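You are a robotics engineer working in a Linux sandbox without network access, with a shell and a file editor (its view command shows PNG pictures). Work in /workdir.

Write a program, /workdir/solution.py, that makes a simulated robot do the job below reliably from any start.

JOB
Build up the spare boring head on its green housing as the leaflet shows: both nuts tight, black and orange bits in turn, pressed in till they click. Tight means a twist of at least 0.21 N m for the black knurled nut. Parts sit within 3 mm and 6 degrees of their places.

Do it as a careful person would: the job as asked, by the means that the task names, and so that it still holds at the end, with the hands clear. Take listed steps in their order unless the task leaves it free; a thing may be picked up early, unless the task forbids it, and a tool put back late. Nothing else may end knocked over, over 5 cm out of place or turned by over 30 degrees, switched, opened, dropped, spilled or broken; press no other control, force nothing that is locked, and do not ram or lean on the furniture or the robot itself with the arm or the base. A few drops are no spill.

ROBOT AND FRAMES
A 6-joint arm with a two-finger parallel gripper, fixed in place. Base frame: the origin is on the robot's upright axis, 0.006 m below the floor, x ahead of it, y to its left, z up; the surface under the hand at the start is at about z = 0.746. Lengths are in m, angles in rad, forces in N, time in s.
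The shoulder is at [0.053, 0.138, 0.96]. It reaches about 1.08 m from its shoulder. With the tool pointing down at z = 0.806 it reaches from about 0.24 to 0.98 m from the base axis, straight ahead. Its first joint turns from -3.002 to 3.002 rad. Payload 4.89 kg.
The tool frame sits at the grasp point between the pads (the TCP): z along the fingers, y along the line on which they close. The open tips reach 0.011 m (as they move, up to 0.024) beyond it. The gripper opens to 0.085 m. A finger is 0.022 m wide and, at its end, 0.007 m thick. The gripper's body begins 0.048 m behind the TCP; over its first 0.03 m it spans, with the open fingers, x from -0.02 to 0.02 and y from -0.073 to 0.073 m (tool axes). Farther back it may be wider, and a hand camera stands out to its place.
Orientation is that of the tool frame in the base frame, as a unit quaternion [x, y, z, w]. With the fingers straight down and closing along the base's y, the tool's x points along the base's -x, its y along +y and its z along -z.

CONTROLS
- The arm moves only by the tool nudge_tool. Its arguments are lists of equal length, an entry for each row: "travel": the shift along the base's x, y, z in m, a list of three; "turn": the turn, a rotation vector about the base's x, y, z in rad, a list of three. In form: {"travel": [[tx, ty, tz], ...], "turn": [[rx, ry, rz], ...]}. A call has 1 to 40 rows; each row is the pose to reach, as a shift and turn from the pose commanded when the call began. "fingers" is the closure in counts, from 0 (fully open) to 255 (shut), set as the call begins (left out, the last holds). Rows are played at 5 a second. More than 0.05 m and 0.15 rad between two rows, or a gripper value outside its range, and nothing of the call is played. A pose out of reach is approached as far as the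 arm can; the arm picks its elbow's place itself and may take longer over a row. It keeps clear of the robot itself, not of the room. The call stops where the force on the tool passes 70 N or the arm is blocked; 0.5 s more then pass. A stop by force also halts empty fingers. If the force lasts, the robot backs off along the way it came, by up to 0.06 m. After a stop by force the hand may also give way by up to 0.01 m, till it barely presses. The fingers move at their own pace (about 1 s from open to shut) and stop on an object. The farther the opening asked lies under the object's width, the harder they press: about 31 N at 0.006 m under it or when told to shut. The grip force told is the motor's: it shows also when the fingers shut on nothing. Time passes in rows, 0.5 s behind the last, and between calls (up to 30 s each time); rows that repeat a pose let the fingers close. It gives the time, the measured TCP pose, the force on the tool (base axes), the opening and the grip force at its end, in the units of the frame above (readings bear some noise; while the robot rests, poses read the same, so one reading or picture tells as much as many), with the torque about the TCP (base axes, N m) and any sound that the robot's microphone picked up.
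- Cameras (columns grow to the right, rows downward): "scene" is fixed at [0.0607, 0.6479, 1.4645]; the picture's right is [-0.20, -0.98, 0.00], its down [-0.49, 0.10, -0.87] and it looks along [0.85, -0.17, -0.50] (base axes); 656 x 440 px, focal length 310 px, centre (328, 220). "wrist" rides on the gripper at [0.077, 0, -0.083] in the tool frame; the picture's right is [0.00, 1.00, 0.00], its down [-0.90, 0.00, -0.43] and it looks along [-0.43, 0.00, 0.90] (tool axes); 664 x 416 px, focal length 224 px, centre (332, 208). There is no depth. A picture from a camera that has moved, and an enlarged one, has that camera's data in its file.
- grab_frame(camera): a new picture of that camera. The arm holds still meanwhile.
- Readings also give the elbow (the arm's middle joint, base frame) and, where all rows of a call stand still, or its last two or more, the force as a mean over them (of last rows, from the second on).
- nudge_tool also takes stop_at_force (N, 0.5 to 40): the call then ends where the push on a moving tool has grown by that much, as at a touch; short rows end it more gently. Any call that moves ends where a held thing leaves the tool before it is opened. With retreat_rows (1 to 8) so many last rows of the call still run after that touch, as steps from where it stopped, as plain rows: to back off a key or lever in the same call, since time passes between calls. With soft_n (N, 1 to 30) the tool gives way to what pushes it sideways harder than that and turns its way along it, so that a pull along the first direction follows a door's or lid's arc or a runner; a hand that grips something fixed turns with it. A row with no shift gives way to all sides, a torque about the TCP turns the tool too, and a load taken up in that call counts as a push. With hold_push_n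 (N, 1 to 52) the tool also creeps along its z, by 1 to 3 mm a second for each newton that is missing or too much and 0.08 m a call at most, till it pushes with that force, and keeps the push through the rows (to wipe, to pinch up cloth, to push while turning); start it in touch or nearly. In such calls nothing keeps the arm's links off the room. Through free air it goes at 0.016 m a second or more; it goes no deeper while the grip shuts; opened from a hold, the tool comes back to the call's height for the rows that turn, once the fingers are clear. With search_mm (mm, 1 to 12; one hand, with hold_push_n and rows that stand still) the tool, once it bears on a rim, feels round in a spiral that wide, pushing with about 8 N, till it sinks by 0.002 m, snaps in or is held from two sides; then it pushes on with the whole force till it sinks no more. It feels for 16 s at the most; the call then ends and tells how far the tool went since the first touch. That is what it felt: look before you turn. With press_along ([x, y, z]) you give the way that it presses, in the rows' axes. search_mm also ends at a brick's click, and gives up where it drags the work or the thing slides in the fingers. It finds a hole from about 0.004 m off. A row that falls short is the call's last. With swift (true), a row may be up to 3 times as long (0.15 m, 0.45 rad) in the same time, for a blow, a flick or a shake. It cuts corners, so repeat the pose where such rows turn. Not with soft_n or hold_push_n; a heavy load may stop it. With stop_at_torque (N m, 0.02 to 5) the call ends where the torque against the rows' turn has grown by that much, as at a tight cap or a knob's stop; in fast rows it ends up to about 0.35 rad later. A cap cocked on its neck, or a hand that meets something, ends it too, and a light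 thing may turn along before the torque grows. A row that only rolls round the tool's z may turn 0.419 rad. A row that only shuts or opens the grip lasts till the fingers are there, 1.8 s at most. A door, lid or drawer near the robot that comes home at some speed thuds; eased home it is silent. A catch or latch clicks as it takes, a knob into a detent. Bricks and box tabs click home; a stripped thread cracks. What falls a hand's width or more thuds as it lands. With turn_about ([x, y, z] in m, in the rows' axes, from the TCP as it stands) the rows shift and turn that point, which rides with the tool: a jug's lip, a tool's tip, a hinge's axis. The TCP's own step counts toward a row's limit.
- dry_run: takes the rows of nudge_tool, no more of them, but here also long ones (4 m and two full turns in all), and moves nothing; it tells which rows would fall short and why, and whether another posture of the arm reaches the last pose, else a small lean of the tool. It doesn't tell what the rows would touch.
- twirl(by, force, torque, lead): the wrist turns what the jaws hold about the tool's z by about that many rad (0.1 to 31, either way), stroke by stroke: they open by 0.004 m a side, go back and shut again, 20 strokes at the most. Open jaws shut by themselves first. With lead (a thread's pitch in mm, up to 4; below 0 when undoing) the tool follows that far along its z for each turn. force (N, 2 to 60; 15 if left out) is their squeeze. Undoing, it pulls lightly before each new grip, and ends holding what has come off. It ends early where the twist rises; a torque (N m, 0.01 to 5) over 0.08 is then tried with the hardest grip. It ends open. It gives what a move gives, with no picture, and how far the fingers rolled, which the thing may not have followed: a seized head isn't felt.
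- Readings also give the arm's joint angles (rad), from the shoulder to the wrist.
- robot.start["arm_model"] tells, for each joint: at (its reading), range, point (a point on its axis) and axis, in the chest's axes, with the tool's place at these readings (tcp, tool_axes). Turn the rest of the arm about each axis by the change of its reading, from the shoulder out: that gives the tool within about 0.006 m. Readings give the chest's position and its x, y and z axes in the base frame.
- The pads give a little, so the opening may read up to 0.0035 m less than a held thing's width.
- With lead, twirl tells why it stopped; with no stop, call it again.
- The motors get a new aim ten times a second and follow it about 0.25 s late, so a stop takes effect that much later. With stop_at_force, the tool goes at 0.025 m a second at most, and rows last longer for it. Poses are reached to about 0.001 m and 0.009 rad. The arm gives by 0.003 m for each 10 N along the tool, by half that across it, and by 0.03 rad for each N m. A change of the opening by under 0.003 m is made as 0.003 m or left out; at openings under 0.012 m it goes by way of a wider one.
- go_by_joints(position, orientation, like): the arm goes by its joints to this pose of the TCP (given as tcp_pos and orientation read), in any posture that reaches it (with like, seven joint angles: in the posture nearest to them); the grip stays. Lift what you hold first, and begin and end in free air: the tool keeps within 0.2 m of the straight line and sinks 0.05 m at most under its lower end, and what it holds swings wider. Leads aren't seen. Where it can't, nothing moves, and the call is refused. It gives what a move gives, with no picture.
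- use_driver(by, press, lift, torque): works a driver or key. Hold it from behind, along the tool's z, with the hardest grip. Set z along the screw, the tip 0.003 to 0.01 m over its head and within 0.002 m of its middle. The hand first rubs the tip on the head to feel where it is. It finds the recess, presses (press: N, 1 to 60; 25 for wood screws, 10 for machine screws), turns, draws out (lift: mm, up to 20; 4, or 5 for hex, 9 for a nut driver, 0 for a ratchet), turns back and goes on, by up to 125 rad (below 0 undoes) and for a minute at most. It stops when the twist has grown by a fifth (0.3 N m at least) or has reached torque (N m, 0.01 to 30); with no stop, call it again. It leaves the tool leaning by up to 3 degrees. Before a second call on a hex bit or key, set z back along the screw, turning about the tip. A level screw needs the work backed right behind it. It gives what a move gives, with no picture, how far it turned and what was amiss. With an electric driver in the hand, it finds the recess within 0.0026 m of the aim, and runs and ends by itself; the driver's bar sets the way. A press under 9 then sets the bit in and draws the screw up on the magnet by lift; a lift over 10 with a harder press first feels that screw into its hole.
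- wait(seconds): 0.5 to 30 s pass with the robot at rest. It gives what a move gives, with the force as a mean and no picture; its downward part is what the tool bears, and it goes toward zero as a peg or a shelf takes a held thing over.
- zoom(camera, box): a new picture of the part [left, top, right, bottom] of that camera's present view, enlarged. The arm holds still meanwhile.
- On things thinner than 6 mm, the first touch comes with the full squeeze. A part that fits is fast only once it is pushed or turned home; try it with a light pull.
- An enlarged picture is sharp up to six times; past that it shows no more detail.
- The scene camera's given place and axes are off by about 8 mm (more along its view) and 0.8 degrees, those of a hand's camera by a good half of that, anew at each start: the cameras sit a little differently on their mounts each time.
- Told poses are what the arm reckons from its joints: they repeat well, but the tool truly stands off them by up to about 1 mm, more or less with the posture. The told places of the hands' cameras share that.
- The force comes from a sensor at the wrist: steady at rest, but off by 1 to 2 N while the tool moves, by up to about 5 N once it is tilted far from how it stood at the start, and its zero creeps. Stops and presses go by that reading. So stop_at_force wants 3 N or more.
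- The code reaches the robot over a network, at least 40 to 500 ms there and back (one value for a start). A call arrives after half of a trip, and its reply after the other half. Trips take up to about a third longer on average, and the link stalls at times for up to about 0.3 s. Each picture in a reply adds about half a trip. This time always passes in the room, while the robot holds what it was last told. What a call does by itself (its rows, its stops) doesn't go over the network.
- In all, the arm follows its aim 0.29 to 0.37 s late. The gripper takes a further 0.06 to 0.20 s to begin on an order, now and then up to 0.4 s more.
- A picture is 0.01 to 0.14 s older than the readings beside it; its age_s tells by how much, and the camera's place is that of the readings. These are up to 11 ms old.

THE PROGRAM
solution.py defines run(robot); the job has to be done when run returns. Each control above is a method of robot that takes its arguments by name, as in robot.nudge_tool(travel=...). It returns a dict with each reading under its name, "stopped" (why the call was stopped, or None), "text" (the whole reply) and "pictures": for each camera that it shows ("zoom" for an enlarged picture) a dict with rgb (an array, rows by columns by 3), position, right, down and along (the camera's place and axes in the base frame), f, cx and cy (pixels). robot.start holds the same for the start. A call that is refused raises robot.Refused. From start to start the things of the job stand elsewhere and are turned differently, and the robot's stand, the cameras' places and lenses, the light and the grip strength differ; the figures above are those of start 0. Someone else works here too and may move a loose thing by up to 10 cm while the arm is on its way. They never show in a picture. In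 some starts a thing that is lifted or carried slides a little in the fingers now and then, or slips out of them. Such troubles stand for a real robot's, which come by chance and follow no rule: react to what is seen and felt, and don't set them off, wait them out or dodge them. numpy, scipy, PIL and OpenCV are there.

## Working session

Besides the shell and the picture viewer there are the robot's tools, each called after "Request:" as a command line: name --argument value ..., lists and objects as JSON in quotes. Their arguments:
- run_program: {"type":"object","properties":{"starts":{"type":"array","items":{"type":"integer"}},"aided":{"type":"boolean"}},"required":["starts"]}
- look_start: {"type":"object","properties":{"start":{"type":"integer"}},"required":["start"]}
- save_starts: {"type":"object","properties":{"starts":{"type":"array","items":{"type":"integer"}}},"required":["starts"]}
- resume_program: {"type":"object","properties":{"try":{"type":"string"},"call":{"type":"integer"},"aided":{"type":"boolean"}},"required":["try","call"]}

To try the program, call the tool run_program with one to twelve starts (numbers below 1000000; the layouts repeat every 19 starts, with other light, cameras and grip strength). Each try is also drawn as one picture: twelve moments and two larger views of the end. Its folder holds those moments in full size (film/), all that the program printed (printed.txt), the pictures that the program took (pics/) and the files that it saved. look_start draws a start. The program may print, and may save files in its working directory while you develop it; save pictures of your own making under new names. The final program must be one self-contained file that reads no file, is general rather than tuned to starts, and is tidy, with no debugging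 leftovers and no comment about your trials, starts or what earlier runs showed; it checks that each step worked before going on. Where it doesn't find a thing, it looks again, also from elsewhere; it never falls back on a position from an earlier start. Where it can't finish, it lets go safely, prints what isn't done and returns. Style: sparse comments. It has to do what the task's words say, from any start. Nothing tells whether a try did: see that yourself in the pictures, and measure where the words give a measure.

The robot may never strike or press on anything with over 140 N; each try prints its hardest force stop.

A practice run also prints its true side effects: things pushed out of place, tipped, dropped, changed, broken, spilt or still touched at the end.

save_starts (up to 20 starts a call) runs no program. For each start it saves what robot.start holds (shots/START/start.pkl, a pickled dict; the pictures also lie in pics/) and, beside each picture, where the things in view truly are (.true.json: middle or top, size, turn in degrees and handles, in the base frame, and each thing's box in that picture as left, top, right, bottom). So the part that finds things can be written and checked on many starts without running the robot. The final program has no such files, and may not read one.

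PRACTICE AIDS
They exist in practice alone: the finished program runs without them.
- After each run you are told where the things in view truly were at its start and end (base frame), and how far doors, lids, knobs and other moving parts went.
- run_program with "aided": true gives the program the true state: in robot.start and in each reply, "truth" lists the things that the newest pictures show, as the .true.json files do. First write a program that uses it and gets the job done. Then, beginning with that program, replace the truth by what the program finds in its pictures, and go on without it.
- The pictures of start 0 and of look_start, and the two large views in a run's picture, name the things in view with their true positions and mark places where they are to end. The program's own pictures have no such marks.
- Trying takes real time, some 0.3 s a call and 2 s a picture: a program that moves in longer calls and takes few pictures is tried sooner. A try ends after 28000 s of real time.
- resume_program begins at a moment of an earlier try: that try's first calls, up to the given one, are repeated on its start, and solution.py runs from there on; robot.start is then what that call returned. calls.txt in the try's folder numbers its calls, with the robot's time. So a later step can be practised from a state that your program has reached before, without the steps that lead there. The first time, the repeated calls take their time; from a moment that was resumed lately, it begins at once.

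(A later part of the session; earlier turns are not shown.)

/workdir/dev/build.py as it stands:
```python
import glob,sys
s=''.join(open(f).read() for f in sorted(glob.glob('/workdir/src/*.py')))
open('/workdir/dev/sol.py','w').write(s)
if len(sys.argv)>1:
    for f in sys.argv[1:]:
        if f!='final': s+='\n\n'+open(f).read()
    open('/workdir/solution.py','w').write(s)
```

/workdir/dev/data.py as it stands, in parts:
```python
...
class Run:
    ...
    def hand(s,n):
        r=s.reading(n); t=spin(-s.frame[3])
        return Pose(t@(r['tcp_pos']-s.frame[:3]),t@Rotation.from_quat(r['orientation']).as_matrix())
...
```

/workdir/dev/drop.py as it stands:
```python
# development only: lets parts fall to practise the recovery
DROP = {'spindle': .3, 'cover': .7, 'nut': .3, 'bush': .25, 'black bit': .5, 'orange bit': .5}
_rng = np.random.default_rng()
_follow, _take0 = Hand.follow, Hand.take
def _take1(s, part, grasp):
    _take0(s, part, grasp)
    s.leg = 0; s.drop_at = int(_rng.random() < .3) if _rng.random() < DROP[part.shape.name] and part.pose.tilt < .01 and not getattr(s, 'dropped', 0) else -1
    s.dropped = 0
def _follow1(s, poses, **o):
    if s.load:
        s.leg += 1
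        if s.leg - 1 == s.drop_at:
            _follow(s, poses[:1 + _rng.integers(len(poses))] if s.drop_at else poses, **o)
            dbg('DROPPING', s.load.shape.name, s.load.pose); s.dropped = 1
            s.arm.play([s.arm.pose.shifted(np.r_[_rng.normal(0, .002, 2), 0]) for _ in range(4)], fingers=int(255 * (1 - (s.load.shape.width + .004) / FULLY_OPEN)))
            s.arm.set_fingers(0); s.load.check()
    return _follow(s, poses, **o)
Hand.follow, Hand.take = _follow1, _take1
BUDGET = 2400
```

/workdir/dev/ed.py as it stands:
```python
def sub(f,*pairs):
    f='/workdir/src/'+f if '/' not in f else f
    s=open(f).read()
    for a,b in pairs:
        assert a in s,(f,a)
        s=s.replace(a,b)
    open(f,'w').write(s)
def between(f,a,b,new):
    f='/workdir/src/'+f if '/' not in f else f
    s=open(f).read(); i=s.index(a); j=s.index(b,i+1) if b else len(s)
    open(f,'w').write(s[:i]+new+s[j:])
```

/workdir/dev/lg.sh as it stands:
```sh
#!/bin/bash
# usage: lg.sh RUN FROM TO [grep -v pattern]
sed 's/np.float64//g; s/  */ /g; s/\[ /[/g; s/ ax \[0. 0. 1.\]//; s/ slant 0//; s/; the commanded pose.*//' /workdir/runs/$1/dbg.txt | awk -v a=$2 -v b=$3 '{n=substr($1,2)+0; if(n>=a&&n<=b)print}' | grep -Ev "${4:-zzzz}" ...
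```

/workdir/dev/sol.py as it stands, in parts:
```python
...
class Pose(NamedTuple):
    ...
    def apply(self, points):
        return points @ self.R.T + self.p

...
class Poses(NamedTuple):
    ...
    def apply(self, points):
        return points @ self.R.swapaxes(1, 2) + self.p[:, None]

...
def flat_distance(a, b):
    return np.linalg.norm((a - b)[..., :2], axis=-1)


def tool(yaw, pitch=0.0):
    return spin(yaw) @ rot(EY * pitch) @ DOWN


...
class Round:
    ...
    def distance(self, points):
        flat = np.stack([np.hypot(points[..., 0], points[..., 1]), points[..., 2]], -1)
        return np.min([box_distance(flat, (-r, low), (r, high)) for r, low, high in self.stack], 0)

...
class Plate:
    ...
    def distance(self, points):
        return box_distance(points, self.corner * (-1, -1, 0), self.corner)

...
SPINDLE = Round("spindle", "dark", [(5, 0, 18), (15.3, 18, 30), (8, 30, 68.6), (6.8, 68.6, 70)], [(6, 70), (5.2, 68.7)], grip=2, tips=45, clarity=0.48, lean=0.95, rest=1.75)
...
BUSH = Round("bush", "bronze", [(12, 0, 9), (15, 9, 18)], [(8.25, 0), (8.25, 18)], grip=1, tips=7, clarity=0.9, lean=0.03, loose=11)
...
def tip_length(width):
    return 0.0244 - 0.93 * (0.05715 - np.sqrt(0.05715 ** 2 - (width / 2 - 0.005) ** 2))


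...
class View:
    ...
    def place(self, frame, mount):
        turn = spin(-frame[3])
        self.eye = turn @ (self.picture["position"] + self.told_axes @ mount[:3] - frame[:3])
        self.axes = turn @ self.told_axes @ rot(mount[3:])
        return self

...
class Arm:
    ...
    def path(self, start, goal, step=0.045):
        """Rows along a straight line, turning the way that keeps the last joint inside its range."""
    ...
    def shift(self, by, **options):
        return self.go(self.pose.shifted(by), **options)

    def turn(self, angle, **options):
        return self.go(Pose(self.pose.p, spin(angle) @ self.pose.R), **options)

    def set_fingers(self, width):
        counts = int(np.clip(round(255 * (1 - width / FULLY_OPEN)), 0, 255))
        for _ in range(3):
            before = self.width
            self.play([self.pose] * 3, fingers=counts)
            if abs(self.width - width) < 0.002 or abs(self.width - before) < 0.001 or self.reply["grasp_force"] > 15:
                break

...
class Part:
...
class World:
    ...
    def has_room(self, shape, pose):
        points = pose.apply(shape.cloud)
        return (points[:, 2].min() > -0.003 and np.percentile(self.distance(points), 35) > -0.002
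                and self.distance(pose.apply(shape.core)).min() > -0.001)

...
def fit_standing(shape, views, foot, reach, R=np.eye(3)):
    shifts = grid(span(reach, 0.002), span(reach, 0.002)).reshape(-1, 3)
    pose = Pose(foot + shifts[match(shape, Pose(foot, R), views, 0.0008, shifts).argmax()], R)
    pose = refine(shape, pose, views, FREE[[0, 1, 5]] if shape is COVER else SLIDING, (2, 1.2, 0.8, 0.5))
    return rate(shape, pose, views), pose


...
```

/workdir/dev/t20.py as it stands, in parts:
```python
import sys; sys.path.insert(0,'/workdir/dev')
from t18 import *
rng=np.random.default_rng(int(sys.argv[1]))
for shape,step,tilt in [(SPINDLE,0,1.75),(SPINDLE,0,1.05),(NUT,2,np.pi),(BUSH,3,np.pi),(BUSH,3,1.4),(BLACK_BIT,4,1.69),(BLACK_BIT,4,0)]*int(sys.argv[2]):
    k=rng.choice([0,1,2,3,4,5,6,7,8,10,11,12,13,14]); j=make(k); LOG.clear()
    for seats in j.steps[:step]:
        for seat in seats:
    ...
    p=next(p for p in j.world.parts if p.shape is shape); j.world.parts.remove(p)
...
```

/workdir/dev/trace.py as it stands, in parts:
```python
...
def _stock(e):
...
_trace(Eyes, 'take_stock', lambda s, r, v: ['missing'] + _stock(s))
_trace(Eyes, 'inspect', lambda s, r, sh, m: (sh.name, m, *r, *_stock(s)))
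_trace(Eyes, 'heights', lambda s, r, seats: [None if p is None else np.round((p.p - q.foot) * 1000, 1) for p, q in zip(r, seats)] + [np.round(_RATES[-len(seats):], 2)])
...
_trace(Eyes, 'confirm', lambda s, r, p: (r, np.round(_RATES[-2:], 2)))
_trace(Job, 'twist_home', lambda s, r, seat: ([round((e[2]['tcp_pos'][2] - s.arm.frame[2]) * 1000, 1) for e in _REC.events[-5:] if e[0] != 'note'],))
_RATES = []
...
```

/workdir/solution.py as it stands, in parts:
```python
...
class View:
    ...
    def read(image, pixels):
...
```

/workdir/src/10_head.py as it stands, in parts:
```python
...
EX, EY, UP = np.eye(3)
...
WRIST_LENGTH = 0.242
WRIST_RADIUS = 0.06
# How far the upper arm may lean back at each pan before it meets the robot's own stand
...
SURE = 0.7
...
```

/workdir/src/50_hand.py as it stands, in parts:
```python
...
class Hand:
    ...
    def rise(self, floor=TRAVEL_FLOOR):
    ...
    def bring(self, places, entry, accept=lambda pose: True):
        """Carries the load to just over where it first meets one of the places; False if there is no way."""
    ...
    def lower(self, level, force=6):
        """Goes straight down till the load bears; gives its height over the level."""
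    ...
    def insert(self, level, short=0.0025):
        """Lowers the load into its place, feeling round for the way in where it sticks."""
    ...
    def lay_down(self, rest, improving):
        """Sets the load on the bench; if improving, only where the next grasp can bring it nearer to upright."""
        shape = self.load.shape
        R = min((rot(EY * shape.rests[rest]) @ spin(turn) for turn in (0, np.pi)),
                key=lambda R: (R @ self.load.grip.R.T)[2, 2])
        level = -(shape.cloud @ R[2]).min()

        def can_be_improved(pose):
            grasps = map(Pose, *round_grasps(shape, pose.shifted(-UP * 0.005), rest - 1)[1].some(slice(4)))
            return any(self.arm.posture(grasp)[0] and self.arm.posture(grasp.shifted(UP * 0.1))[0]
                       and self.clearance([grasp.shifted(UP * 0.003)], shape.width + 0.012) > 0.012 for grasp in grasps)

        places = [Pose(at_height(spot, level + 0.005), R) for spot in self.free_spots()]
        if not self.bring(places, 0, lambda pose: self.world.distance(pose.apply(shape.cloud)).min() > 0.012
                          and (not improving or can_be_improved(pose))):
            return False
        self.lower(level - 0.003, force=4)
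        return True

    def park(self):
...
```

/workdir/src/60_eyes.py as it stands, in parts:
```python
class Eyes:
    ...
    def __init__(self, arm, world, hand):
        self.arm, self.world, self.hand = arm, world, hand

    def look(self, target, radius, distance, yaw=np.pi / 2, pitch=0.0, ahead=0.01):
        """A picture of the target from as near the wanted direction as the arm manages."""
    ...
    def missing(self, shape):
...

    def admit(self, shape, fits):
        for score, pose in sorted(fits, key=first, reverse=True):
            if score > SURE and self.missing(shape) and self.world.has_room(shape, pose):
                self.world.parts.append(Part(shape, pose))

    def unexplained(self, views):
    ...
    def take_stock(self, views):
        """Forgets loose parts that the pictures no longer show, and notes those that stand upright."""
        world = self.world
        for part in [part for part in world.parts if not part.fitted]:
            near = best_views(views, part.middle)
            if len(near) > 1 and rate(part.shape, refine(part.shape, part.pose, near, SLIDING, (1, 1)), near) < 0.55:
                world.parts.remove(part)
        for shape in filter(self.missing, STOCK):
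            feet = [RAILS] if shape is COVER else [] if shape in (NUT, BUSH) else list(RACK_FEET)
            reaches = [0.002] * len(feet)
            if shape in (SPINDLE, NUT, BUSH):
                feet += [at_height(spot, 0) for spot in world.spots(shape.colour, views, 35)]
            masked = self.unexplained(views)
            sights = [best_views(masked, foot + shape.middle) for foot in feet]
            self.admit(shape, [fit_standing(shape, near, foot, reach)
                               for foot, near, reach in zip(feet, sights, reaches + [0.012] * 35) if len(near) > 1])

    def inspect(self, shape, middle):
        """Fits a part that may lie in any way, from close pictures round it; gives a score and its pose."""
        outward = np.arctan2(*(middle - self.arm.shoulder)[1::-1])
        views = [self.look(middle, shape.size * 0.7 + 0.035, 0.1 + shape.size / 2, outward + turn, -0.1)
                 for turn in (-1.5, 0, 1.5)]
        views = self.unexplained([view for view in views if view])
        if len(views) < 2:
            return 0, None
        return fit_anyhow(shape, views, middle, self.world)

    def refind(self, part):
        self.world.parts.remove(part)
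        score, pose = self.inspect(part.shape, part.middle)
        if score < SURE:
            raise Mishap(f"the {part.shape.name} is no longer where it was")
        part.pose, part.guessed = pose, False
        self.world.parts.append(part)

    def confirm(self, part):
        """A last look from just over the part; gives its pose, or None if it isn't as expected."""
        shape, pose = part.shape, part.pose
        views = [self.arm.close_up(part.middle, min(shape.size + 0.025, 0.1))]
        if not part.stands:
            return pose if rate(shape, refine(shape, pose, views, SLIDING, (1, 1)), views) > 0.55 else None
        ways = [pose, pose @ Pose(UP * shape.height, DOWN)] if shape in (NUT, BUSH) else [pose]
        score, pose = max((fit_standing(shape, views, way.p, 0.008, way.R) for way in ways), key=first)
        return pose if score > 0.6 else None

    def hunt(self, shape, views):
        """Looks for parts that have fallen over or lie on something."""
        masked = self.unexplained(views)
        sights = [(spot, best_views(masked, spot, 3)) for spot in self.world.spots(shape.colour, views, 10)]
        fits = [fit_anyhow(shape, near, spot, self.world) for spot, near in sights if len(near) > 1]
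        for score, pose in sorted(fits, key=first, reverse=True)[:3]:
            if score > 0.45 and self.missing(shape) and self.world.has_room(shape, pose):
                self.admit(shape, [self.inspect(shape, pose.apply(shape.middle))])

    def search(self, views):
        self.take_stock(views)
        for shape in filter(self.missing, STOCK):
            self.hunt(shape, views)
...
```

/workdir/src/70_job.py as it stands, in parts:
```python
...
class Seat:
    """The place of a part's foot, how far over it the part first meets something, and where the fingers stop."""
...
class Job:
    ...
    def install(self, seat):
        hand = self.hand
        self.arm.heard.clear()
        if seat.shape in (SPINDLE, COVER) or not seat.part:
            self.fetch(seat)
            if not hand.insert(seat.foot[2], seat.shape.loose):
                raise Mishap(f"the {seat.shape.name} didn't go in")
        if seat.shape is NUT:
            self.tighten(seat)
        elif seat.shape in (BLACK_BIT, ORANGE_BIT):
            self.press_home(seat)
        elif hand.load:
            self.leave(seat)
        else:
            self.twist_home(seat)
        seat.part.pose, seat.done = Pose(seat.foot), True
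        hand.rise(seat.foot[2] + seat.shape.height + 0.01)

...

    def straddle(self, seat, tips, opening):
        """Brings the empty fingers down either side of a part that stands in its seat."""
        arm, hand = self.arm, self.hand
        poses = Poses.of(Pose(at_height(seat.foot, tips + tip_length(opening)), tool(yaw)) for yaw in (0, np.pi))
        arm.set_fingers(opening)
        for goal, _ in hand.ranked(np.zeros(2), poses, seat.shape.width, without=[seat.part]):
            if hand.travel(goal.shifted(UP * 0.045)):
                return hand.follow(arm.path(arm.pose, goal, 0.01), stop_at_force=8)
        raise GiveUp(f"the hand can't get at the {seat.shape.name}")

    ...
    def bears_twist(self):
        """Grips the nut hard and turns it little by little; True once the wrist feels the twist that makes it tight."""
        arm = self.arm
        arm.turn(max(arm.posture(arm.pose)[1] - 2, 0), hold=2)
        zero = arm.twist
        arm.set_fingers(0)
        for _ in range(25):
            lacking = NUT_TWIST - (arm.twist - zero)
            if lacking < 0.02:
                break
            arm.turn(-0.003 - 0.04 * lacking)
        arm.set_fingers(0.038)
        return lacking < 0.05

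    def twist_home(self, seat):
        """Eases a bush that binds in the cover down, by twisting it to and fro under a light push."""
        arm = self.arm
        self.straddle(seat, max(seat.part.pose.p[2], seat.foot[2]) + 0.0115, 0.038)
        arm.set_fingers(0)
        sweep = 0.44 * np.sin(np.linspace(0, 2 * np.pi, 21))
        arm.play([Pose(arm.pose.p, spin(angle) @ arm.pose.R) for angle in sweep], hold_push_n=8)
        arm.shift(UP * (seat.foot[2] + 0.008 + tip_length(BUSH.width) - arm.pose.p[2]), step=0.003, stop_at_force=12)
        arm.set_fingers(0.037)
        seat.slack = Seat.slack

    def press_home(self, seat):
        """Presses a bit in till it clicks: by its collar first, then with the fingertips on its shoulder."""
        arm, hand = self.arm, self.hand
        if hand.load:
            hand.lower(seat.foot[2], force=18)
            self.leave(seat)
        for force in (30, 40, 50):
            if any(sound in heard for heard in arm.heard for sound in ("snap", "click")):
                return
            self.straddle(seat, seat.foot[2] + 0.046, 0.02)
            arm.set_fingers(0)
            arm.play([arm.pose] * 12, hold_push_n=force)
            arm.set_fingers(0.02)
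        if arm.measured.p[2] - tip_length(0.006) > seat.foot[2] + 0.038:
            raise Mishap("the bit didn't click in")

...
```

```bash
cd /workdir && cat > /tmp/e.py <<'E'
import sys; sys.path.insert(0,'/workdir/dev')
from ed import *
sub('10_head.py',('WRIST_RADIUS = 0.06','WRIST_RADIUS = 0.082'))
sub('50_hand.py',('''        if not self.bring(places, 0, lambda pose: self.world.distance(pose.apply(shape.cloud)).min() > 0.012
                          and (not improving or can_be_improved(pose))):
            return False
        self.lower(level - 0.003, force=4)
        return True
''','''        while self.bring(places, 0, lambda pose: self.world.distance(pose.apply(shape.cloud)).min() > 0.012
                         and (not improving or can_be_improved(pose))):
            if self.lower(level - 0.003, force=4) < 0.015:
                return True
            places = [place for place in places if flat_distance(place.p, self.load.pose.p) > 0.08]
        return False
'''))
sub('60_eyes.py',('''        self.arm, self.world, self.hand = arm, world, hand
''','''        self.arm, self.world, self.hand = arm, world, hand
        self.false_leads = []
'''),
('''    def admit(self, shape, fits):
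        for score, pose in sorted(fits, key=first, reverse=True):
            if score > SURE and self.missing(shape) and self.world.has_room(shape, pose):
                self.world.parts.append(Part(shape, pose))
''','''    def doubt(self, shape, pose):
        """How often a close look has failed to find the part there."""
        return sum(other is shape and flat_distance(middle, pose.apply(shape.middle)) < 0.025
                   for other, middle in self.false_leads)
'''),
('''            self.admit(shape, [fit_standing(shape, near, foot, reach)
                               for foot, near, reach in zip(feet, sights, reaches + [0.012] * 35) if len(near) > 1])
''','''            fits = [fit_standing(shape, near, foot, reach)
                    for foot, near, reach in zip(feet, sights, reaches + [0.012] * 35) if len(near) > 1]
            for score, pose in sorted(fits, key=first, reverse=True):
                if score > SURE + 0.05 * self.doubt(shape, pose) and self.missing(shape) and world.has_room(shape, pose):
                    world.parts.append(Part(shape, pose))
'''),
('''from close pictures round it; gives a score and its pose."""''','''from close pictures round it; gives its pose, or None."""'''),
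('''        if len(views) < 2:
            return 0, None
        return fit_anyhow(shape, views, middle, self.world)
''','''        if len(views) > 1:
            score, pose = fit_anyhow(shape, views, middle, self.world)
            if score < SURE:
                score, pose = max((score, pose), fit_anyhow(shape, views, pose.apply(shape.middle), self.world), key=first)
            if score > (SURE if shape is SPINDLE else 0.58):
                return pose
        self.false_leads.append((shape, middle))
        return None
'''),
('''        score, pose = self.inspect(part.shape, part.middle)
        if score < SURE:
''','''        pose = self.inspect(part.shape, part.middle)
        if not pose:
'''),
('views) > 0.55 else None\n        ways','views) > 0.38 else None\n        ways'),
('''        fits = [fit_anyhow(shape, near, spot, self.world) for spot, near in sights if len(near) > 1]
        for score, pose in sorted(fits, key=first, reverse=True)[:3]:
            if score > 0.45 and self.missing(shape) and self.world.has_room(shape, pose):
                self.admit(shape, [self.inspect(shape, pose.apply(shape.middle))])
''','''        fits = [fit_anyhow(shape, near, spot, self.world) for spot, near in sights if len(near) > 1]
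        leads = [(score - 0.02 * rank - 0.15 * self.doubt(shape, pose), pose)
                 for rank, (score, pose) in enumerate(fits) if score > 0.35]
        for _, pose in sorted(leads, key=first, reverse=True)[:2 + self.missing(shape)]:
            if self.missing(shape) and self.world.has_room(shape, pose):
                pose = self.inspect(shape, pose.apply(shape.middle))
                self.world.parts += [Part(shape, pose)] if pose else []
'''))
sub('70_job.py',('arm.turn(-0.003 - 0.04 * lacking)','arm.turn(-0.002 - 0.022 * lacking)'),
('self.twist_home(seat)','self.ease_home(seat)'),
('def straddle(self, seat, tips, opening):','def straddle(self, seat, tips, opening, askew=0.0):'),
('tool(yaw)) for yaw in (0, np.pi))','tool(yaw + askew)) for yaw in (0, np.pi))'))
between('70_job.py','    def twist_home','    def press_home','''    def ease_home(self, seat):
        """A bush that binds in the cover is lifted, turned a little, put in again and pressed down by its flange."""
        arm, level = self.arm, seat.foot[2]
        height = max(seat.part.pose.p[2] - level, 0)
        self.straddle(seat, level + height + 0.0115, 0.038, askew=-0.39)
        arm.set_fingers(0)
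        arm.shift(UP * max(0.012 - height, 0.002))
        arm.turn(0.78)
        arm.shift(UP * (level + 0.008 + tip_length(BUSH.width) - arm.pose.p[2]), step=0.003, stop_at_force=10)
        arm.set_fingers(0.037)
        self.hand.rise(level + 0.034)
        arm.set_fingers(0.021)
        arm.shift(UP * (level + 0.012 + tip_length(0.021) - arm.pose.p[2]), step=0.003, stop_at_force=20)
        seat.slack = min(seat.slack + 0.0005, Seat.slack)

''')
sub('/workdir/dev/trace.py',("lambda s, r, sh, m: (sh.name, m, *r, *_stock(s))","lambda s, r, sh, m: (sh.name, m, round(_ANY[-1], 2), r or 'nothing', *_stock(s))"),("'twist_home'","'ease_home'"),("_REC.events[-5:]","_REC.events[-9:]"))
open('/workdir/dev/trace.py','a').write('''_ANY = [0]
_fit_anyhow = fit_anyhow
def fit_anyhow(*a):
    r = _fit_anyhow(*a); _ANY.append(float(r[0])); return r
''')
E
python3 /tmp/e.py && grep -n "admit\|inspect" dev/t16.py dev/t18.py dev/t20.py; (python3 dev/t16.py > /tmp/o1 2>&1 & python3 dev/t18.py > /tmp/o2 2>&1; wait; tail -20 /tmp/o1 | cut -c1-200; tail -20 /tmp/o2 | cut -c1-200)
```

```text
dev/t16.py:10:    oa=Eyes.admit
dev/t16.py:13:    e.admit=lambda sh,f: adm(e,sh,f)
Traceback (most recent call last):
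  File "/workdir/dev/t16.py", line 10, in <module>
    oa=Eyes.admit
       ^^^^^^^^^^
AttributeError: type object 'Eyes' has no attribute 'admit'
0 14s sp sp sp sp(-291,83 t0 sl15 ln15 c18.0) sp(-369,94 t0 sl22 ln22 c18.0) co nu nu bu bu bu bu bu bl or bl or bl
1 10s sp sp(-329,-135 t0 sl8 ln8 c18.0) sp(-94,124 t0 sl8 ln8 c18.0) sp(-287,-29 t0 sl8 ln8 c18.0) sp(-316,50 t0 sl30 ln30 c18.0) co nu nu bu bu bu bu bu bl or bl or bl
2 7s sp sp sp sp(-264,171 t0 sl30 ln30 c18.0) sp(-353,154 t0 sl38 ln38 c18.0) co nu(-334,39 t0 sl15 ln15 c18.0) nu nu(-427,-68 t0 sl15 ln15 c18.0) nu bu bu bu bu bu bl or bl or bl
3 7s sp sp sp(-345,50 t0 sl8 ln8 c18.0) sp(-237,153 t0 sl15 ln15 c18.0) sp(-314,114 t0 sl15 ln15 c18.0) co nu nu bu bu bu bu bu bl or bl or bl
4 8s sp sp sp sp sp co nu nu(-324,132 t0 sl15 ln15 c18.0) nu bu bu bu bu bu bl or bl or bl
5 9s sp sp sp sp sp co nu nu bu bu bu bu bu bl or bl or bl
6 8s sp sp sp(-390,-7 t0 sl8 ln8 c18.0) sp(-330,65 t0 sl8 ln8 c18.0) sp(-244,162 t0 sl8 ln8 c18.0) co nu nu bu bu bu bu bu bl or bl or bl
7 9s sp sp sp sp sp co nu nu bu bu bu bu bu bl or bl or bl
8 9s sp sp sp sp sp co nu nu bu bu bu bu bu(155,-63 t0 sl0 ln0 c3.9) bl or bl or bl
9 6s sp sp sp sp !!no spindle was found where the hand can take it co nu nu bu(293,-173 t0 sl8 ln8 c15.1) bu bu bu bu bu bl or bl or bl
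10 6s sp sp sp sp sp(-297,122 t0 sl15 ln15 c18.0) co nu nu bu bu bu bu bu bl or bl or bl
11 7s sp sp sp sp sp co nu(-371,76 t0 sl8 ln8 c18.0) nu nu(-312,165 t0 sl15 ln15 c18.0) nu bu bu bu bu bu bl or bl or bl
12 6s sp(-313,-168 t0 sl15 ln15 c18.0) sp(-379,-110 t0 sl8 ln8 c18.0) sp sp sp co nu nu bu bu bu bu bu(347,101 t0 sl8 ln8 c18.0) bu bl or bl or bl
13 7s sp sp sp sp sp co nu nu bu bu bu bu bu bl or bl or bl
14 7s sp sp sp sp sp co nu nu bu bu bu bu bu bl or bl or bl
15 6s sp sp sp sp !!no spindle was found where the hand can take it co nu nu(-101,148 t0 sl8 ln8 c18.0) nu bu bu bu bu bu bl or bl or bl
```

```bash
cd /workdir && cat dev/t16.py; cat dev/t20.py
```

```text
import sys; sys.path.insert(0,'/workdir/dev')
from data import *
import time
W={}
for d in DIRS:
    r=D(d); t=time.time()
    V=r.survey
    w=World(); w.find_leaflet(V); e=Eyes(None,w,None)
    sc=[]
    oa=Eyes.admit
    def adm(s,shape,fits):
        n=s.missing(shape); sc.append(shape.name[:7]+str(np.round(sorted([f[0] for f in fits],reverse=True)[max(n-2,0):n+2],2))); oa(s,shape,fits)
    e.admit=lambda sh,f: adm(e,sh,f)
    e.take_stock(V)
    print(d[-12:],len(V),{s.name:e.missing(s) for s in STOCK if e.missing(s)},' '.join(sc[3:]),'%.0fs'%(time.time()-t))
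    W[int(d.split('start')[1])]=(r.frame,tuple(w.leaflet),[(p.shape.name,tuple(p.pose)) for p in w.parts])
pickle.dump(W,open('dev/worlds.pkl','wb'))
import sys; sys.path.insert(0,'/workdir/dev')
from t18 import *
rng=np.random.default_rng(int(sys.argv[1]))
for shape,step,tilt in [(SPINDLE,0,1.75),(SPINDLE,0,1.05),(NUT,2,np.pi),(BUSH,3,np.pi),(BUSH,3,1.4),(BLACK_BIT,4,1.69),(BLACK_BIT,4,0)]*int(sys.argv[2]):
    k=rng.choice([0,1,2,3,4,5,6,7,8,10,11,12,13,14]); j=make(k); LOG.clear()
    for seats in j.steps[:step]:
        for seat in seats:
            p=next(p for p in j.world.parts if p.shape is seat.shape and not p.fitted); p.fitted=True; p.pose=Pose(seat.foot)
    p=next(p for p in j.world.parts if p.shape is shape); j.world.parts.remove(p)
    while 1:
        R=spin(rng.uniform(0,7))@rot(EY*tilt); p.pose=Pose(np.array([rng.uniform(-.35,.3),rng.uniform(-.2,.16),-(shape.cloud@R[2]).min()]),R)
        if 0<j.world.distance(p.pose.apply(shape.cloud)).min()<.02 and j.world.distance(p.middle+UP*.015)>0: break
    j.world.parts.append(p); seat=j.steps[step][0]; seat.part=p; t=time.time(); s0='%s t%.0f at %s'%(shape.name,np.degrees(tilt),(p.middle*1000).round())
    try: do(j,seat)
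    except (GiveUp,Mishap) as e: LOG.append('!!'+str(e)+' '+s0)
    print(k,'%.0fs'%(time.time()-t),' '.join(LOG),flush=True)
```

```bash
cd /workdir && sed -i '/oa=Eyes.admit/,/e.admit=/d' dev/t16.py && (python3 dev/t16.py > /tmp/o1 2>&1 & python3 dev/t20.py 5 5 > /tmp/o2 2>&1; wait; tail -20 /tmp/o1 | cut -c1-200; cut -c1-230 /tmp/o2 | grep '!!'; wc -l /tmp/o2)
```

```text
s/010_start0 10 {}  7s
s/009_start1 10 {}  7s
s/010_start2 10 {}  6s
s/010_start3 10 {}  6s
s/010_start4 10 {}  6s
s/010_start5 10 {}  7s
s/010_start6 10 {}  6s
s/010_start7 10 {}  6s
s/010_start8 10 {}  6s
s/009_start9 10 {'spindle': 1}  7s
/010_start10 10 {}  7s
/010_start11 10 {}  7s
/009_start12 10 {}  6s
/010_start13 10 {}  6s
/010_start14 10 {}  6s
/009_start15 10 {'spindle': 1}  6s
13 0s !!the hand can't get at the spindle spindle t100 at [-352. -160.   15.]
35 /tmp/o2
```

```bash
cd /workdir && sed -i "s/^DROP = .*/DROP = {'spindle': .05, 'cover': 0, 'nut': .15, 'bush': .25, 'black bit': .6, 'orange bit': .6}/; s/int(_rng.random() < .3) if/int(_rng.random() < .7) if/; s/^BUDGET = .*/BUDGET = 4000/" dev/drop.py && python3 dev/build.py dev/rec.py dev/trace.py dev/drop.py && python3 -c "import ast;ast.parse(open('solution.py').read())" && df -h /workdir | tail -1 && du -sh runs
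```

```text
/dev/vda        252G  4.3G   77G   6% /
2.6G	runs
```

Request:
run_program --starts '[18,15,9,1,3,4]' --aided true

```text
start 18: the program ran to its end; ended at 1391 s after 888 calls; force stops 0; side effects: none; picture: runs/015_start18/film.png
truly, at the start (base frame, m): geared spindle middle [0.516, 0.6, 0.776], turned -144.0 degrees; geared spindle middle [0.348, 0.203, 0.776], turned -59.0 degrees; geared spindle middle [0.64, 0.54, 0.776], turned 117.0 degrees; geared spindle middle [0.474, 0.133, 0.776], turned -125.0 degrees; geared spindle middle [0.629, 0.357, 0.776], turned -105.0 degrees; head cover middle [0.411, 0.224, 0.762], turned -90.0 degrees; bronze bush middle [0.643, 0.157, 0.75], turned 105.0 degrees; bronze bush middle [0.764, -0.049, 0.75], turned 71.0 degrees; bronze bush middle [0.605, -0.08, 0.75], turned 128.0 degrees; bronze bush middle [0.416, -0.049, 0.75], turned -177.0 degrees; bronze bush middle [0.686, 0.02, 0.75], turned 77.0 degrees; black knurled nut middle [0.551, 0.534, 0.75], turned -100.0 degrees; black knurled nut middle [0.458, 0.536, 0.75], turned 33.0 degrees; black boring bit middle [0.424, 0.014, 0.783], turned -90.0 degrees; orange boring bit middle [0.568, 0.014, 0.783], turned -90.0 degrees; black boring bit middle [0.472, 0.014, 0.783], turned -90.0 degrees
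truly, at the end (base frame, m): geared spindle middle [0.541, 0.256, 0.796], turned -173.0 degrees; geared spindle middle [0.541, 0.16, 0.796], turned -65.0 degrees; geared spindle middle [0.541, 0.288, 0.796], turned 97.0 degrees; geared spindle middle [0.541, 0.192, 0.796], turned -166.0 degrees; geared spindle middle [0.541, 0.224, 0.796], turned -114.0 degrees; head cover middle [0.541, 0.224, 0.798], turned -90.0 degrees; bronze bush middle [0.541, 0.256, 0.803], turned 129.0 degrees; bronze bush middle [0.541, 0.192, 0.803], turned 145.0 degrees; bronze bush middle [0.541, 0.288, 0.803], turned -139.0 degrees; bronze bush middle [0.54, 0.224, 0.803], turned -131.0 degrees; bronze bush middle [0.54, 0.161, 0.803], turned 38.0 degrees; black knurled nut middle [0.541, 0.112, 0.812], turned -154.0 degrees; black knurled nut middle [0.541, 0.336, 0.812], turned 15.0 degrees; black boring bit middle [0.541, 0.288, 0.85], turned 45.0 degrees; orange boring bit middle [0.541, 0.256, 0.85], turned -30.0 degrees; black boring bit middle [0.541, 0.224, 0.85], turned -60.0 degrees
Trying again: the bush isn't properly in the fingers.
Trying again: the bush isn't properly in the fingers.
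Trying again: the black bit isn't properly in the fingers.
The boring head is built up.
/workdir/runs/015_start18 calls 888 time 1391.0 cpu 58

start 15: the program ran to its end; ended at 1949 s after 1348 calls; force stops 0; side effects: none; picture: runs/015_start15/film.png
truly, at the start (base frame, m): geared spindle middle [0.538, 0.657, 0.779], turned 178.0 degrees; geared spindle middle [0.665, 0.535, 0.767], turned -147.0 degrees; geared spindle middle [0.827, 0.404, 0.779], turned 172.0 degrees; geared spindle middle [0.783, 0.298, 0.779], turned -164.0 degrees; geared spindle middle [0.778, 0.458, 0.779], turned -174.0 degrees; head cover middle [0.563, 0.364, 0.765], turned -86.0 degrees; bronze bush middle [0.708, 0.056, 0.753], turned -15.0 degrees; bronze bush middle [0.548, 0.036, 0.753], turned 151.0 degrees; bronze bush middle [0.851, 0.24, 0.753], turned 142.0 degrees; bronze bush middle [0.633, 0.352, 0.753], turned -148.0 degrees; bronze bush middle [0.786, 0.243, 0.753], turned 51.0 degrees; black knurled nut middle [0.57, 0.74, 0.752], turned 122.0 degrees; black knurled nut middle [0.833, 0.486, 0.752], turned -156.0 degrees; black boring bit middle [0.593, 0.156, 0.786], turned -86.0 degrees; orange boring bit middle [0.737, 0.167, 0.786], turned -86.0 degrees; black boring bit middle [0.641, 0.16, 0.786], turned -86.0 degrees
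truly, at the end (base frame, m): geared spindle middle [0.696, 0.342, 0.799], turned 155.0 degrees; geared spindle middle [0.688, 0.438, 0.799], turned -115.0 degrees; geared spindle middle [0.691, 0.406, 0.799], turned 177.0 degrees; geared spindle middle [0.698, 0.31, 0.799], turned -160.0 degrees; geared spindle middle [0.693, 0.374, 0.799], turned 176.0 degrees; head cover middle [0.693, 0.374, 0.801], turned -86.0 degrees; bronze bush middle [0.688, 0.438, 0.806], turned 52.0 degrees; bronze bush middle [0.698, 0.31, 0.806], turned -22.0 degrees; bronze bush middle [0.693, 0.374, 0.806], turned 154.0 degrees; bronze bush middle [0.691, 0.406, 0.806], turned -29.0 degrees; bronze bush middle [0.695, 0.342, 0.806], turned -145.0 degrees; black knurled nut middle [0.685, 0.486, 0.814], turned 94.0 degrees; black knurled nut middle [0.702, 0.262, 0.814], turned -174.0 degrees; black boring bit middle [0.689, 0.438, 0.853], turned -67.0 degrees; orange boring bit middle [0.695, 0.342, 0.853], turned -161.0 degrees; black boring bit middle [0.698, 0.31, 0.853], turned -67.0 degrees
Trying again: the bush isn't properly in the fingers.
Trying again: the bush isn't properly in the fingers.
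Trying again: the bush isn't properly in the fingers.
Trying again: the orange bit isn't properly in the fingers.
Trying again: the black bit isn't properly in the fingers.
The boring head is built up.
/workdir/runs/015_start15 calls 1348 time 1949.2 cpu 137

start 9: the program ran to its end; ended at 2349 s after 1492 calls; force stops 0; side effects: none; picture: runs/015_start9/film.png
truly, at the start (base frame, m): geared spindle middle [0.616, 0.254, 0.769], turned 64.0 degrees; geared spindle middle [0.406, 0.633, 0.769], turned 110.0 degrees; geared spindle middle [0.668, 0.534, 0.752], turned -78.0 degrees; geared spindle middle [0.559, 0.424, 0.769], turned -53.0 degrees; geared spindle middle [0.369, 0.571, 0.769], turned 121.0 degrees; head cover middle [0.38, 0.267, 0.755], turned -83.0 degrees; bronze bush middle [0.622, 0.132, 0.743], turned -144.0 degrees; bronze bush middle [0.363, 0.08, 0.743], turned -112.0 degrees; bronze bush middle [0.37, -0.028, 0.743], turned 60.0 degrees; bronze bush middle [0.77, 0.025, 0.743], turned 86.0 degrees; bronze bush middle [0.456, 0.253, 0.743], turned -83.0 degrees; black knurled nut middle [0.601, 0.628, 0.742], turned 72.0 degrees; black knurled nut middle [0.308, 0.523, 0.742], turned 75.0 degrees; black boring bit middle [0.418, 0.06, 0.776], turned -83.0 degrees; orange boring bit middle [0.561, 0.077, 0.776], turned -83.0 degrees; black boring bit middle [0.466, 0.066, 0.776], turned -83.0 degrees
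truly, at the end (base frame, m): geared spindle middle [0.517, 0.219, 0.789], turned 54.0 degrees; geared spindle middle [0.506, 0.314, 0.789], turned 73.0 degrees; geared spindle middle [0.502, 0.346, 0.789], turned -121.0 degrees; geared spindle middle [0.509, 0.282, 0.789], turned -62.0 degrees; geared spindle middle [0.513, 0.25, 0.789], turned 73.0 degrees; head cover middle [0.509, 0.282, 0.791], turned -83.0 degrees; bronze bush middle [0.513, 0.25, 0.795], turned 67.0 degrees; bronze bush middle [0.509, 0.282, 0.795], turned -31.0 degrees; bronze bush middle [0.502, 0.346, 0.795], turned 124.0 degrees; bronze bush middle [0.506, 0.314, 0.795], turned 131.0 degrees; bronze bush middle [0.517, 0.219, 0.795], turned -49.0 degrees; black knurled nut middle [0.522, 0.171, 0.804], turned 34.0 degrees; black knurled nut middle [0.497, 0.393, 0.804], turned 46.0 degrees; black boring bit middle [0.517, 0.219, 0.843], turned 128.0 degrees; orange boring bit middle [0.506, 0.314, 0.843], turned -57.0 degrees; black boring bit middle [0.502, 0.346, 0.843], turned -41.0 degrees
Trying again: the spindle isn't properly in the fingers.
Trying again: the bush isn't properly in the fingers.
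Trying again: the bush isn't properly in the fingers.
Trying again: the bush isn't properly in the fingers.
Trying again: the bush isn't properly in the fingers.
Trying again: the bush isn't properly in the fingers.
Trying again: the black bit isn't properly in the fingers.
Trying again: the orange bit isn't properly in the fingers.
Trying again: the arm was stopped on its way.
Trying again: the arm was stopped on its way.
The boring head is built up.
/workdir/runs/015_start9 calls 1492 time 2349.1 cpu 226

start 1: the program ran to its end; ended at 1946 s after 1386 calls; force stops 0; side effects: none; picture: runs/015_start1/film.png
truly, at the start (base frame, m): geared spindle middle [0.621, 0.449, 0.783], turned -81.0 degrees; geared spindle middle [0.813, 0.541, 0.783], turned 16.0 degrees; geared spindle middle [0.647, 0.723, 0.783], turned -128.0 degrees; geared spindle middle [0.723, 0.757, 0.783], turned 130.0 degrees; geared spindle middle [0.538, 0.758, 0.783], turned 74.0 degrees; head cover middle [0.566, 0.429, 0.769], turned -86.0 degrees; bronze bush middle [0.817, 0.307, 0.757], turned -153.0 degrees; bronze bush middle [0.647, 0.39, 0.758], turned -166.0 degrees; bronze bush middle [0.651, 0.307, 0.757], turned 50.0 degrees; bronze bush middle [0.792, 0.133, 0.757], turned 171.0 degrees; bronze bush middle [0.777, 0.373, 0.757], turned -79.0 degrees; black knurled nut middle [0.491, 0.586, 0.757], turned -175.0 degrees; black knurled nut middle [0.817, 0.437, 0.757], turned -167.0 degrees; black boring bit middle [0.596, 0.221, 0.79], turned -86.0 degrees; orange boring bit middle [0.74, 0.232, 0.79], turned -86.0 degrees; black boring bit middle [0.644, 0.224, 0.79], turned -86.0 degrees
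truly, at the end (base frame, m): geared spindle middle [0.701, 0.375, 0.803], turned -85.0 degrees; geared spindle middle [0.691, 0.503, 0.803], turned 23.0 degrees; geared spindle middle [0.696, 0.439, 0.803], turned -88.0 degrees; geared spindle middle [0.693, 0.471, 0.803], turned 149.0 degrees; geared spindle middle [0.698, 0.407, 0.803], turned -6.0 degrees; head cover middle [0.696, 0.439, 0.805], turned -86.0 degrees; bronze bush middle [0.695, 0.439, 0.81], turned -140.0 degrees; bronze bush middle [0.698, 0.407, 0.81], turned -35.0 degrees; bronze bush middle [0.7, 0.375, 0.81], turned 50.0 degrees; bronze bush middle [0.691, 0.503, 0.81], turned -138.0 degrees; bronze bush middle [0.693, 0.471, 0.81], turned -27.0 degrees; black knurled nut middle [0.687, 0.551, 0.819], turned 174.0 degrees; black knurled nut middle [0.704, 0.327, 0.819], turned -170.0 degrees; black boring bit middle [0.691, 0.503, 0.857], turned -66.0 degrees; orange boring bit middle [0.694, 0.471, 0.857], turned -161.0 degrees; black boring bit middle [0.696, 0.439, 0.857], turned -75.0 degrees
Trying again: the spindle isn't properly in the fingers.
Trying again: the bush isn't properly in the fingers.
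Trying again: the bush isn't properly in the fingers.
Trying again: the bush isn't properly in the fingers.
Trying again: the bush isn't properly in the fingers.
Trying again: the orange bit isn't properly in the fingers.
Trying again: the orange bit isn't properly in the fingers.
Trying again: the black bit isn't properly in the fingers.
The boring head is built up.
/workdir/runs/015_start1 calls 1386 time 1946.4 cpu 115

start 3: the program ran to its end; ended at 1919 s after 1060 calls; force stops 0; side effects: none; picture: runs/015_start3/film.png
truly, at the start (base frame, m): geared spindle middle [0.793, 0.626, 0.771], turned 91.0 degrees; geared spindle middle [0.825, 0.307, 0.771], turned 111.0 degrees; geared spindle middle [0.727, 0.653, 0.771], turned 100.0 degrees; geared spindle middle [0.837, 0.552, 0.771], turned -45.0 degrees; geared spindle middle [0.757, 0.216, 0.771], turned -134.0 degrees; head cover middle [0.571, 0.296, 0.757], turned -86.0 degrees; bronze bush middle [0.641, 0.161, 0.746], turned 173.0 degrees; bronze bush middle [0.853, -0.012, 0.746], turned 97.0 degrees; bronze bush middle [0.674, -0.014, 0.746], turned -20.0 degrees; bronze bush middle [0.796, 0.356, 0.746], turned 87.0 degrees; bronze bush middle [0.837, 0.219, 0.746], turned 32.0 degrees; black knurled nut middle [0.542, 0.617, 0.745], turned -108.0 degrees; black knurled nut middle [0.614, 0.66, 0.745], turned -164.0 degrees; black boring bit middle [0.6, 0.087, 0.778], turned -86.0 degrees; orange boring bit middle [0.744, 0.097, 0.778], turned -86.0 degrees; black boring bit middle [0.648, 0.091, 0.778], turned -86.0 degrees
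truly, at the end (base frame, m): geared spindle middle [0.699, 0.337, 0.791], turned 137.0 degrees; geared spindle middle [0.705, 0.241, 0.791], turned 101.0 degrees; geared spindle middle [0.703, 0.273, 0.791], turned 11.0 degrees; geared spindle middle [0.702, 0.305, 0.791], turned -130.0 degrees; geared spindle middle [0.697, 0.369, 0.791], turned -85.0 degrees; head cover middle [0.702, 0.304, 0.793], turned -86.0 degrees; bronze bush middle [0.697, 0.369, 0.798], turned -112.0 degrees; bronze bush middle [0.699, 0.337, 0.798], turned 121.0 degrees; bronze bush middle [0.706, 0.241, 0.798], turned 116.0 degrees; bronze bush middle [0.701, 0.305, 0.798], turned 142.0 degrees; bronze bush middle [0.703, 0.273, 0.798], turned -150.0 degrees; black knurled nut middle [0.693, 0.417, 0.807], turned -132.0 degrees; black knurled nut middle [0.709, 0.193, 0.807], turned 130.0 degrees; black boring bit middle [0.705, 0.241, 0.846], turned -11.0 degrees; orange boring bit middle [0.699, 0.337, 0.846], turned -61.0 degrees; black boring bit middle [0.697, 0.369, 0.845], turned -61.0 degrees
Trying again: the bush isn't properly in the fingers.
Trying again: the bush isn't properly in the fingers.
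Trying again: the black bit isn't properly in the fingers.
Trying again: the black bit is no longer where it was.
Trying again: the orange bit isn't properly in the fingers.
The boring head is built up.
/workdir/runs/015_start3 calls 1060 time 1918.5 cpu 75

start 4: the program ran to its end; ended at 1806 s after 1187 calls; force stops 0; side effects: none; picture: runs/015_start4/film.png
truly, at the start (base frame, m): geared spindle middle [0.793, 0.417, 0.769], turned 53.0 degrees; geared spindle middle [0.484, 0.468, 0.769], turned -11.0 degrees; geared spindle middle [0.586, 0.651, 0.769], turned -111.0 degrees; geared spindle middle [0.714, 0.61, 0.769], turned 156.0 degrees; geared spindle middle [0.641, 0.591, 0.769], turned 2.0 degrees; head cover middle [0.536, 0.304, 0.755], turned -92.0 degrees; bronze bush middle [0.794, 0.091, 0.743], turned 1.0 degrees; bronze bush middle [0.742, -0.031, 0.743], turned 53.0 degrees; bronze bush middle [0.608, 0.27, 0.743], turned -36.0 degrees; bronze bush middle [0.794, 0.252, 0.743], turned 46.0 degrees; bronze bush middle [0.737, 0.274, 0.743], turned -124.0 degrees; black knurled nut middle [0.811, 0.616, 0.742], turned -2.0 degrees; black knurled nut middle [0.81, 0.327, 0.742], turned 132.0 degrees; black boring bit middle [0.541, 0.094, 0.776], turned -92.0 degrees; orange boring bit middle [0.685, 0.087, 0.776], turned -92.0 degrees; black boring bit middle [0.589, 0.091, 0.776], turned -92.0 degrees
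truly, at the end (base frame, m): geared spindle middle [0.668, 0.33, 0.789], turned 110.0 degrees; geared spindle middle [0.663, 0.235, 0.789], turned -40.0 degrees; geared spindle middle [0.666, 0.298, 0.789], turned -140.0 degrees; geared spindle middle [0.669, 0.362, 0.789], turned 135.0 degrees; geared spindle middle [0.665, 0.266, 0.789], turned -68.0 degrees; head cover middle [0.666, 0.298, 0.791], turned -92.0 degrees; bronze bush middle [0.668, 0.33, 0.796], turned 36.0 degrees; bronze bush middle [0.665, 0.266, 0.796], turned -55.0 degrees; bronze bush middle [0.663, 0.234, 0.796], turned -66.0 degrees; bronze bush middle [0.666, 0.298, 0.796], turned 50.0 degrees; bronze bush middle [0.669, 0.362, 0.796], turned -39.0 degrees; black knurled nut middle [0.661, 0.186, 0.804], turned -55.0 degrees; black knurled nut middle [0.671, 0.41, 0.804], turned 139.0 degrees; black boring bit middle [0.663, 0.235, 0.843], turned -47.0 degrees; orange boring bit middle [0.668, 0.33, 0.843], turned -67.0 degrees; black boring bit middle [0.666, 0.298, 0.843], turned 43.0 degrees
Trying again: the spindle isn't properly in the fingers.
Trying again: the bush isn't properly in the fingers.
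Trying again: the black bit isn't properly in the fingers.
Trying again: the black bit isn't properly in the fingers.
Trying again: the orange bit isn't properly in the fingers.
The boring head is built up.
/workdir/runs/015_start4 calls 1187 time 1806.3 cpu 123
```

View /workdir/runs/015_start9/film.png

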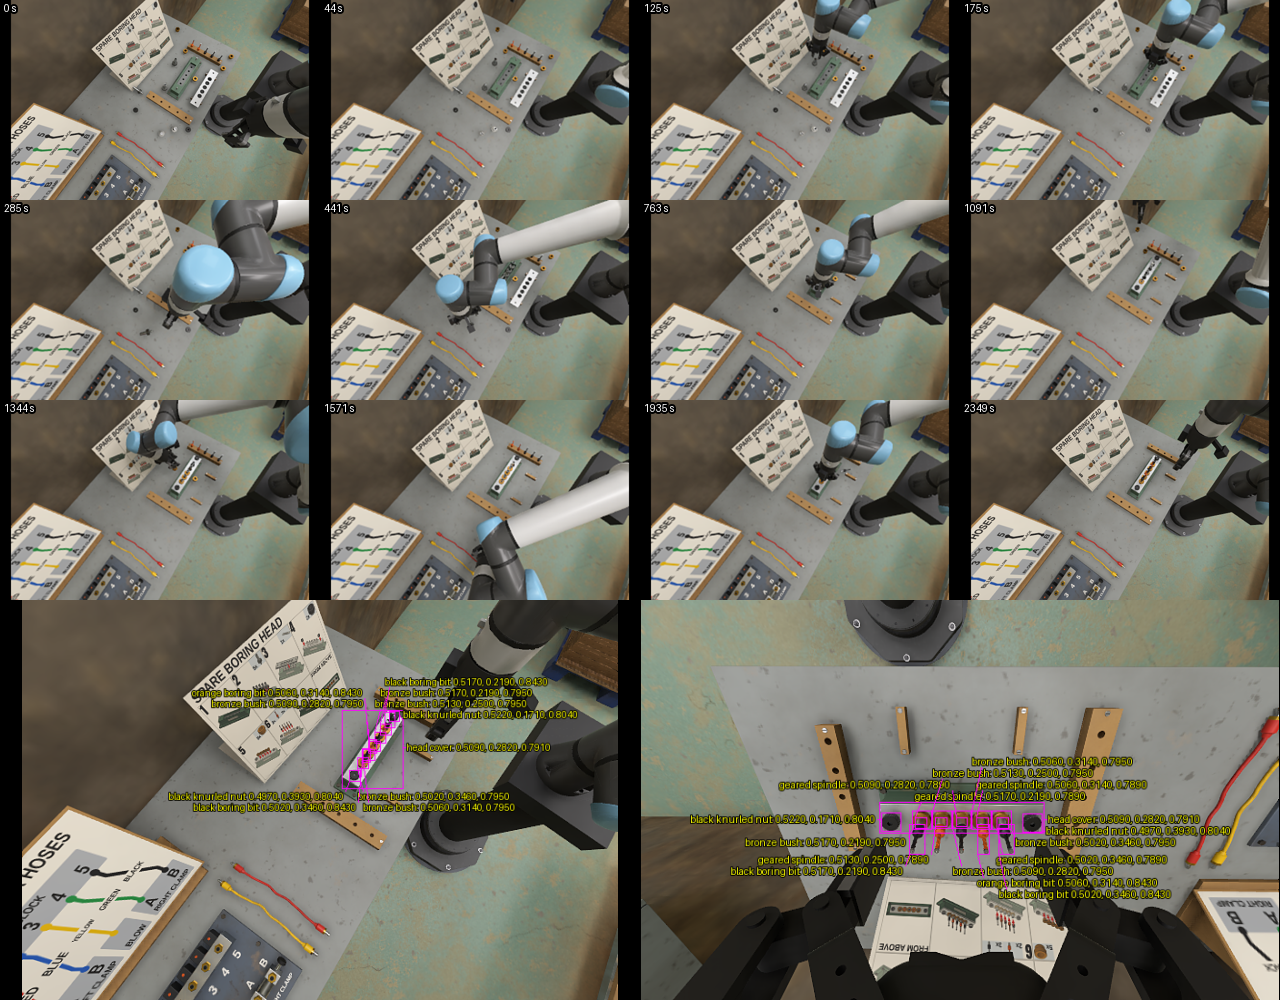

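```bash
cd /workdir && grep -n "orange" runs/015_start9/dbg.txt | head -1; bash dev/lg.sh 015_start9 1290 1500 'likeness|settle|take_stock' | tail -48
```

```text
247:[1205 1938s] > pick orange bit ([210.4  28.3   5. ] ax [0. 0. 1.])
[1300 2055s] > pick orange bit ([210.6 76.1 5. ])
[1305 2061s] confirm ([210.5 75.5 5. ]) [0.98 0.85]
[1314 2072s] take 0.85 [210.5 75.5 5. ] ([210.5 75.5 54.3] yaw 100) clear 7.6 w 0.016 grip [-0.5 0. 49.1] lean 0
[1327 2088s] lower 6 left 4.5 [32.2 -0.1 76.5] [1.6 1. -0.8]
[1328 2090s] HEARD snap
[1329 2091s] lower 18 left -0.1 [32.4 0.1 71.9] [1.7 0.8 1.2]
[1331 2094s] > pick black bit ([90.3 -59.2 7.7] ax [0.728 -0.686 0.003])
[1336 2099s] confirm ([90.3 -59.2 7.7] ax [0.728 -0.686 0.003]) [0.85 0.82]
[1341 2108s] > recover MISHAP the arm was stopped on its way ([114.7 -78.1 36.1] yaw 137 slant 10) 0.0283
[1368 2157s] inspect black bit [0.1131 -0.0806 0.0062] 0.84 ([90.1 -59.2 7.8] ax [0.728 -0.686 0. ]) {'black bit': 1}
[1368 2157s] > pick black bit ([90.1 -59.2 7.8] ax [0.728 -0.686 0. ])
[1373 2167s] confirm ([90.1 -59.2 7.8] ax [0.728 -0.686 0. ]) [0.38 0.81]
[1378 2175s] > recover MISHAP the arm was stopped on its way ([114.8 -77.4 36.6] yaw 137 slant 10) 0.0288
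[1405 2227s] inspect black bit [0.1133 -0.0805 0.0067] 0.86 ([90.3 -59.2 7.3] ax [0.727 -0.686 0.003]) {'black bit': 1}
[1405 2227s] > pick black bit ([90.3 -59.2 7.3] ax [0.727 -0.686 0.003])
[1410 2237s] confirm ([90.3 -59.2 7.3] ax [0.727 -0.686 0.003]) [0.33 0.84]
[1419 2249s] take 0.84 [90.3 -59.2 7.3] ([114.9 -77.1 29.4] yaw 137 slant 10) clear 2.1 w 0.0157 grip [-30.4 -0. 23.7] lean 90
[1432 2265s] lower 4 left 3.0 [299.9 164.8 7.7] [0.9 0.8 1.6]
[1434 2268s] park ([299.9 164.8 7.7] ax [0.499 -0.866 0.002])
[1434 2268s] > pick black bit ([299.9 164.8 7.7] ax [0.499 -0.866 0.002])
[1447 2286s] inspect black bit [0.3155 0.1377 0.0078] 0.83 ([301.1 165.4 7.6] ax [0.501 -0.866 -0. ]) {'black bit': 1}
[1452 2295s] confirm ([301.1 165.4 7.6] ax [0.501 -0.866 -0. ]) [0.53 0.79]
[1461 2308s] take 0.79 [301.1 165.4 7.6] ([319.1 134.3 28.1] yaw 120 slant 30) clear 6.4 w 0.0157 grip [-21.2 -0. 35.2] lean 60
[1473 2325s] HEARD snap
[1474 2326s] lower 6 left 3.0 [64. 0.3 75. ] [-0.2 -2. -5.5]
[1476 2329s] lower 18 left -0.4 [63.5 0.1 71.6] [-2. -2.6 2.6]
[1487 2343s] heights [-0.4 0.2 -0.4] [-0.4 0.5 -0.7] [-0.4 0.1 -1. ] [-0.3 -0. -0.6] [-0.3 0.6 -0.6] [0.79 0.91 0.86 0.86 0.84]
```

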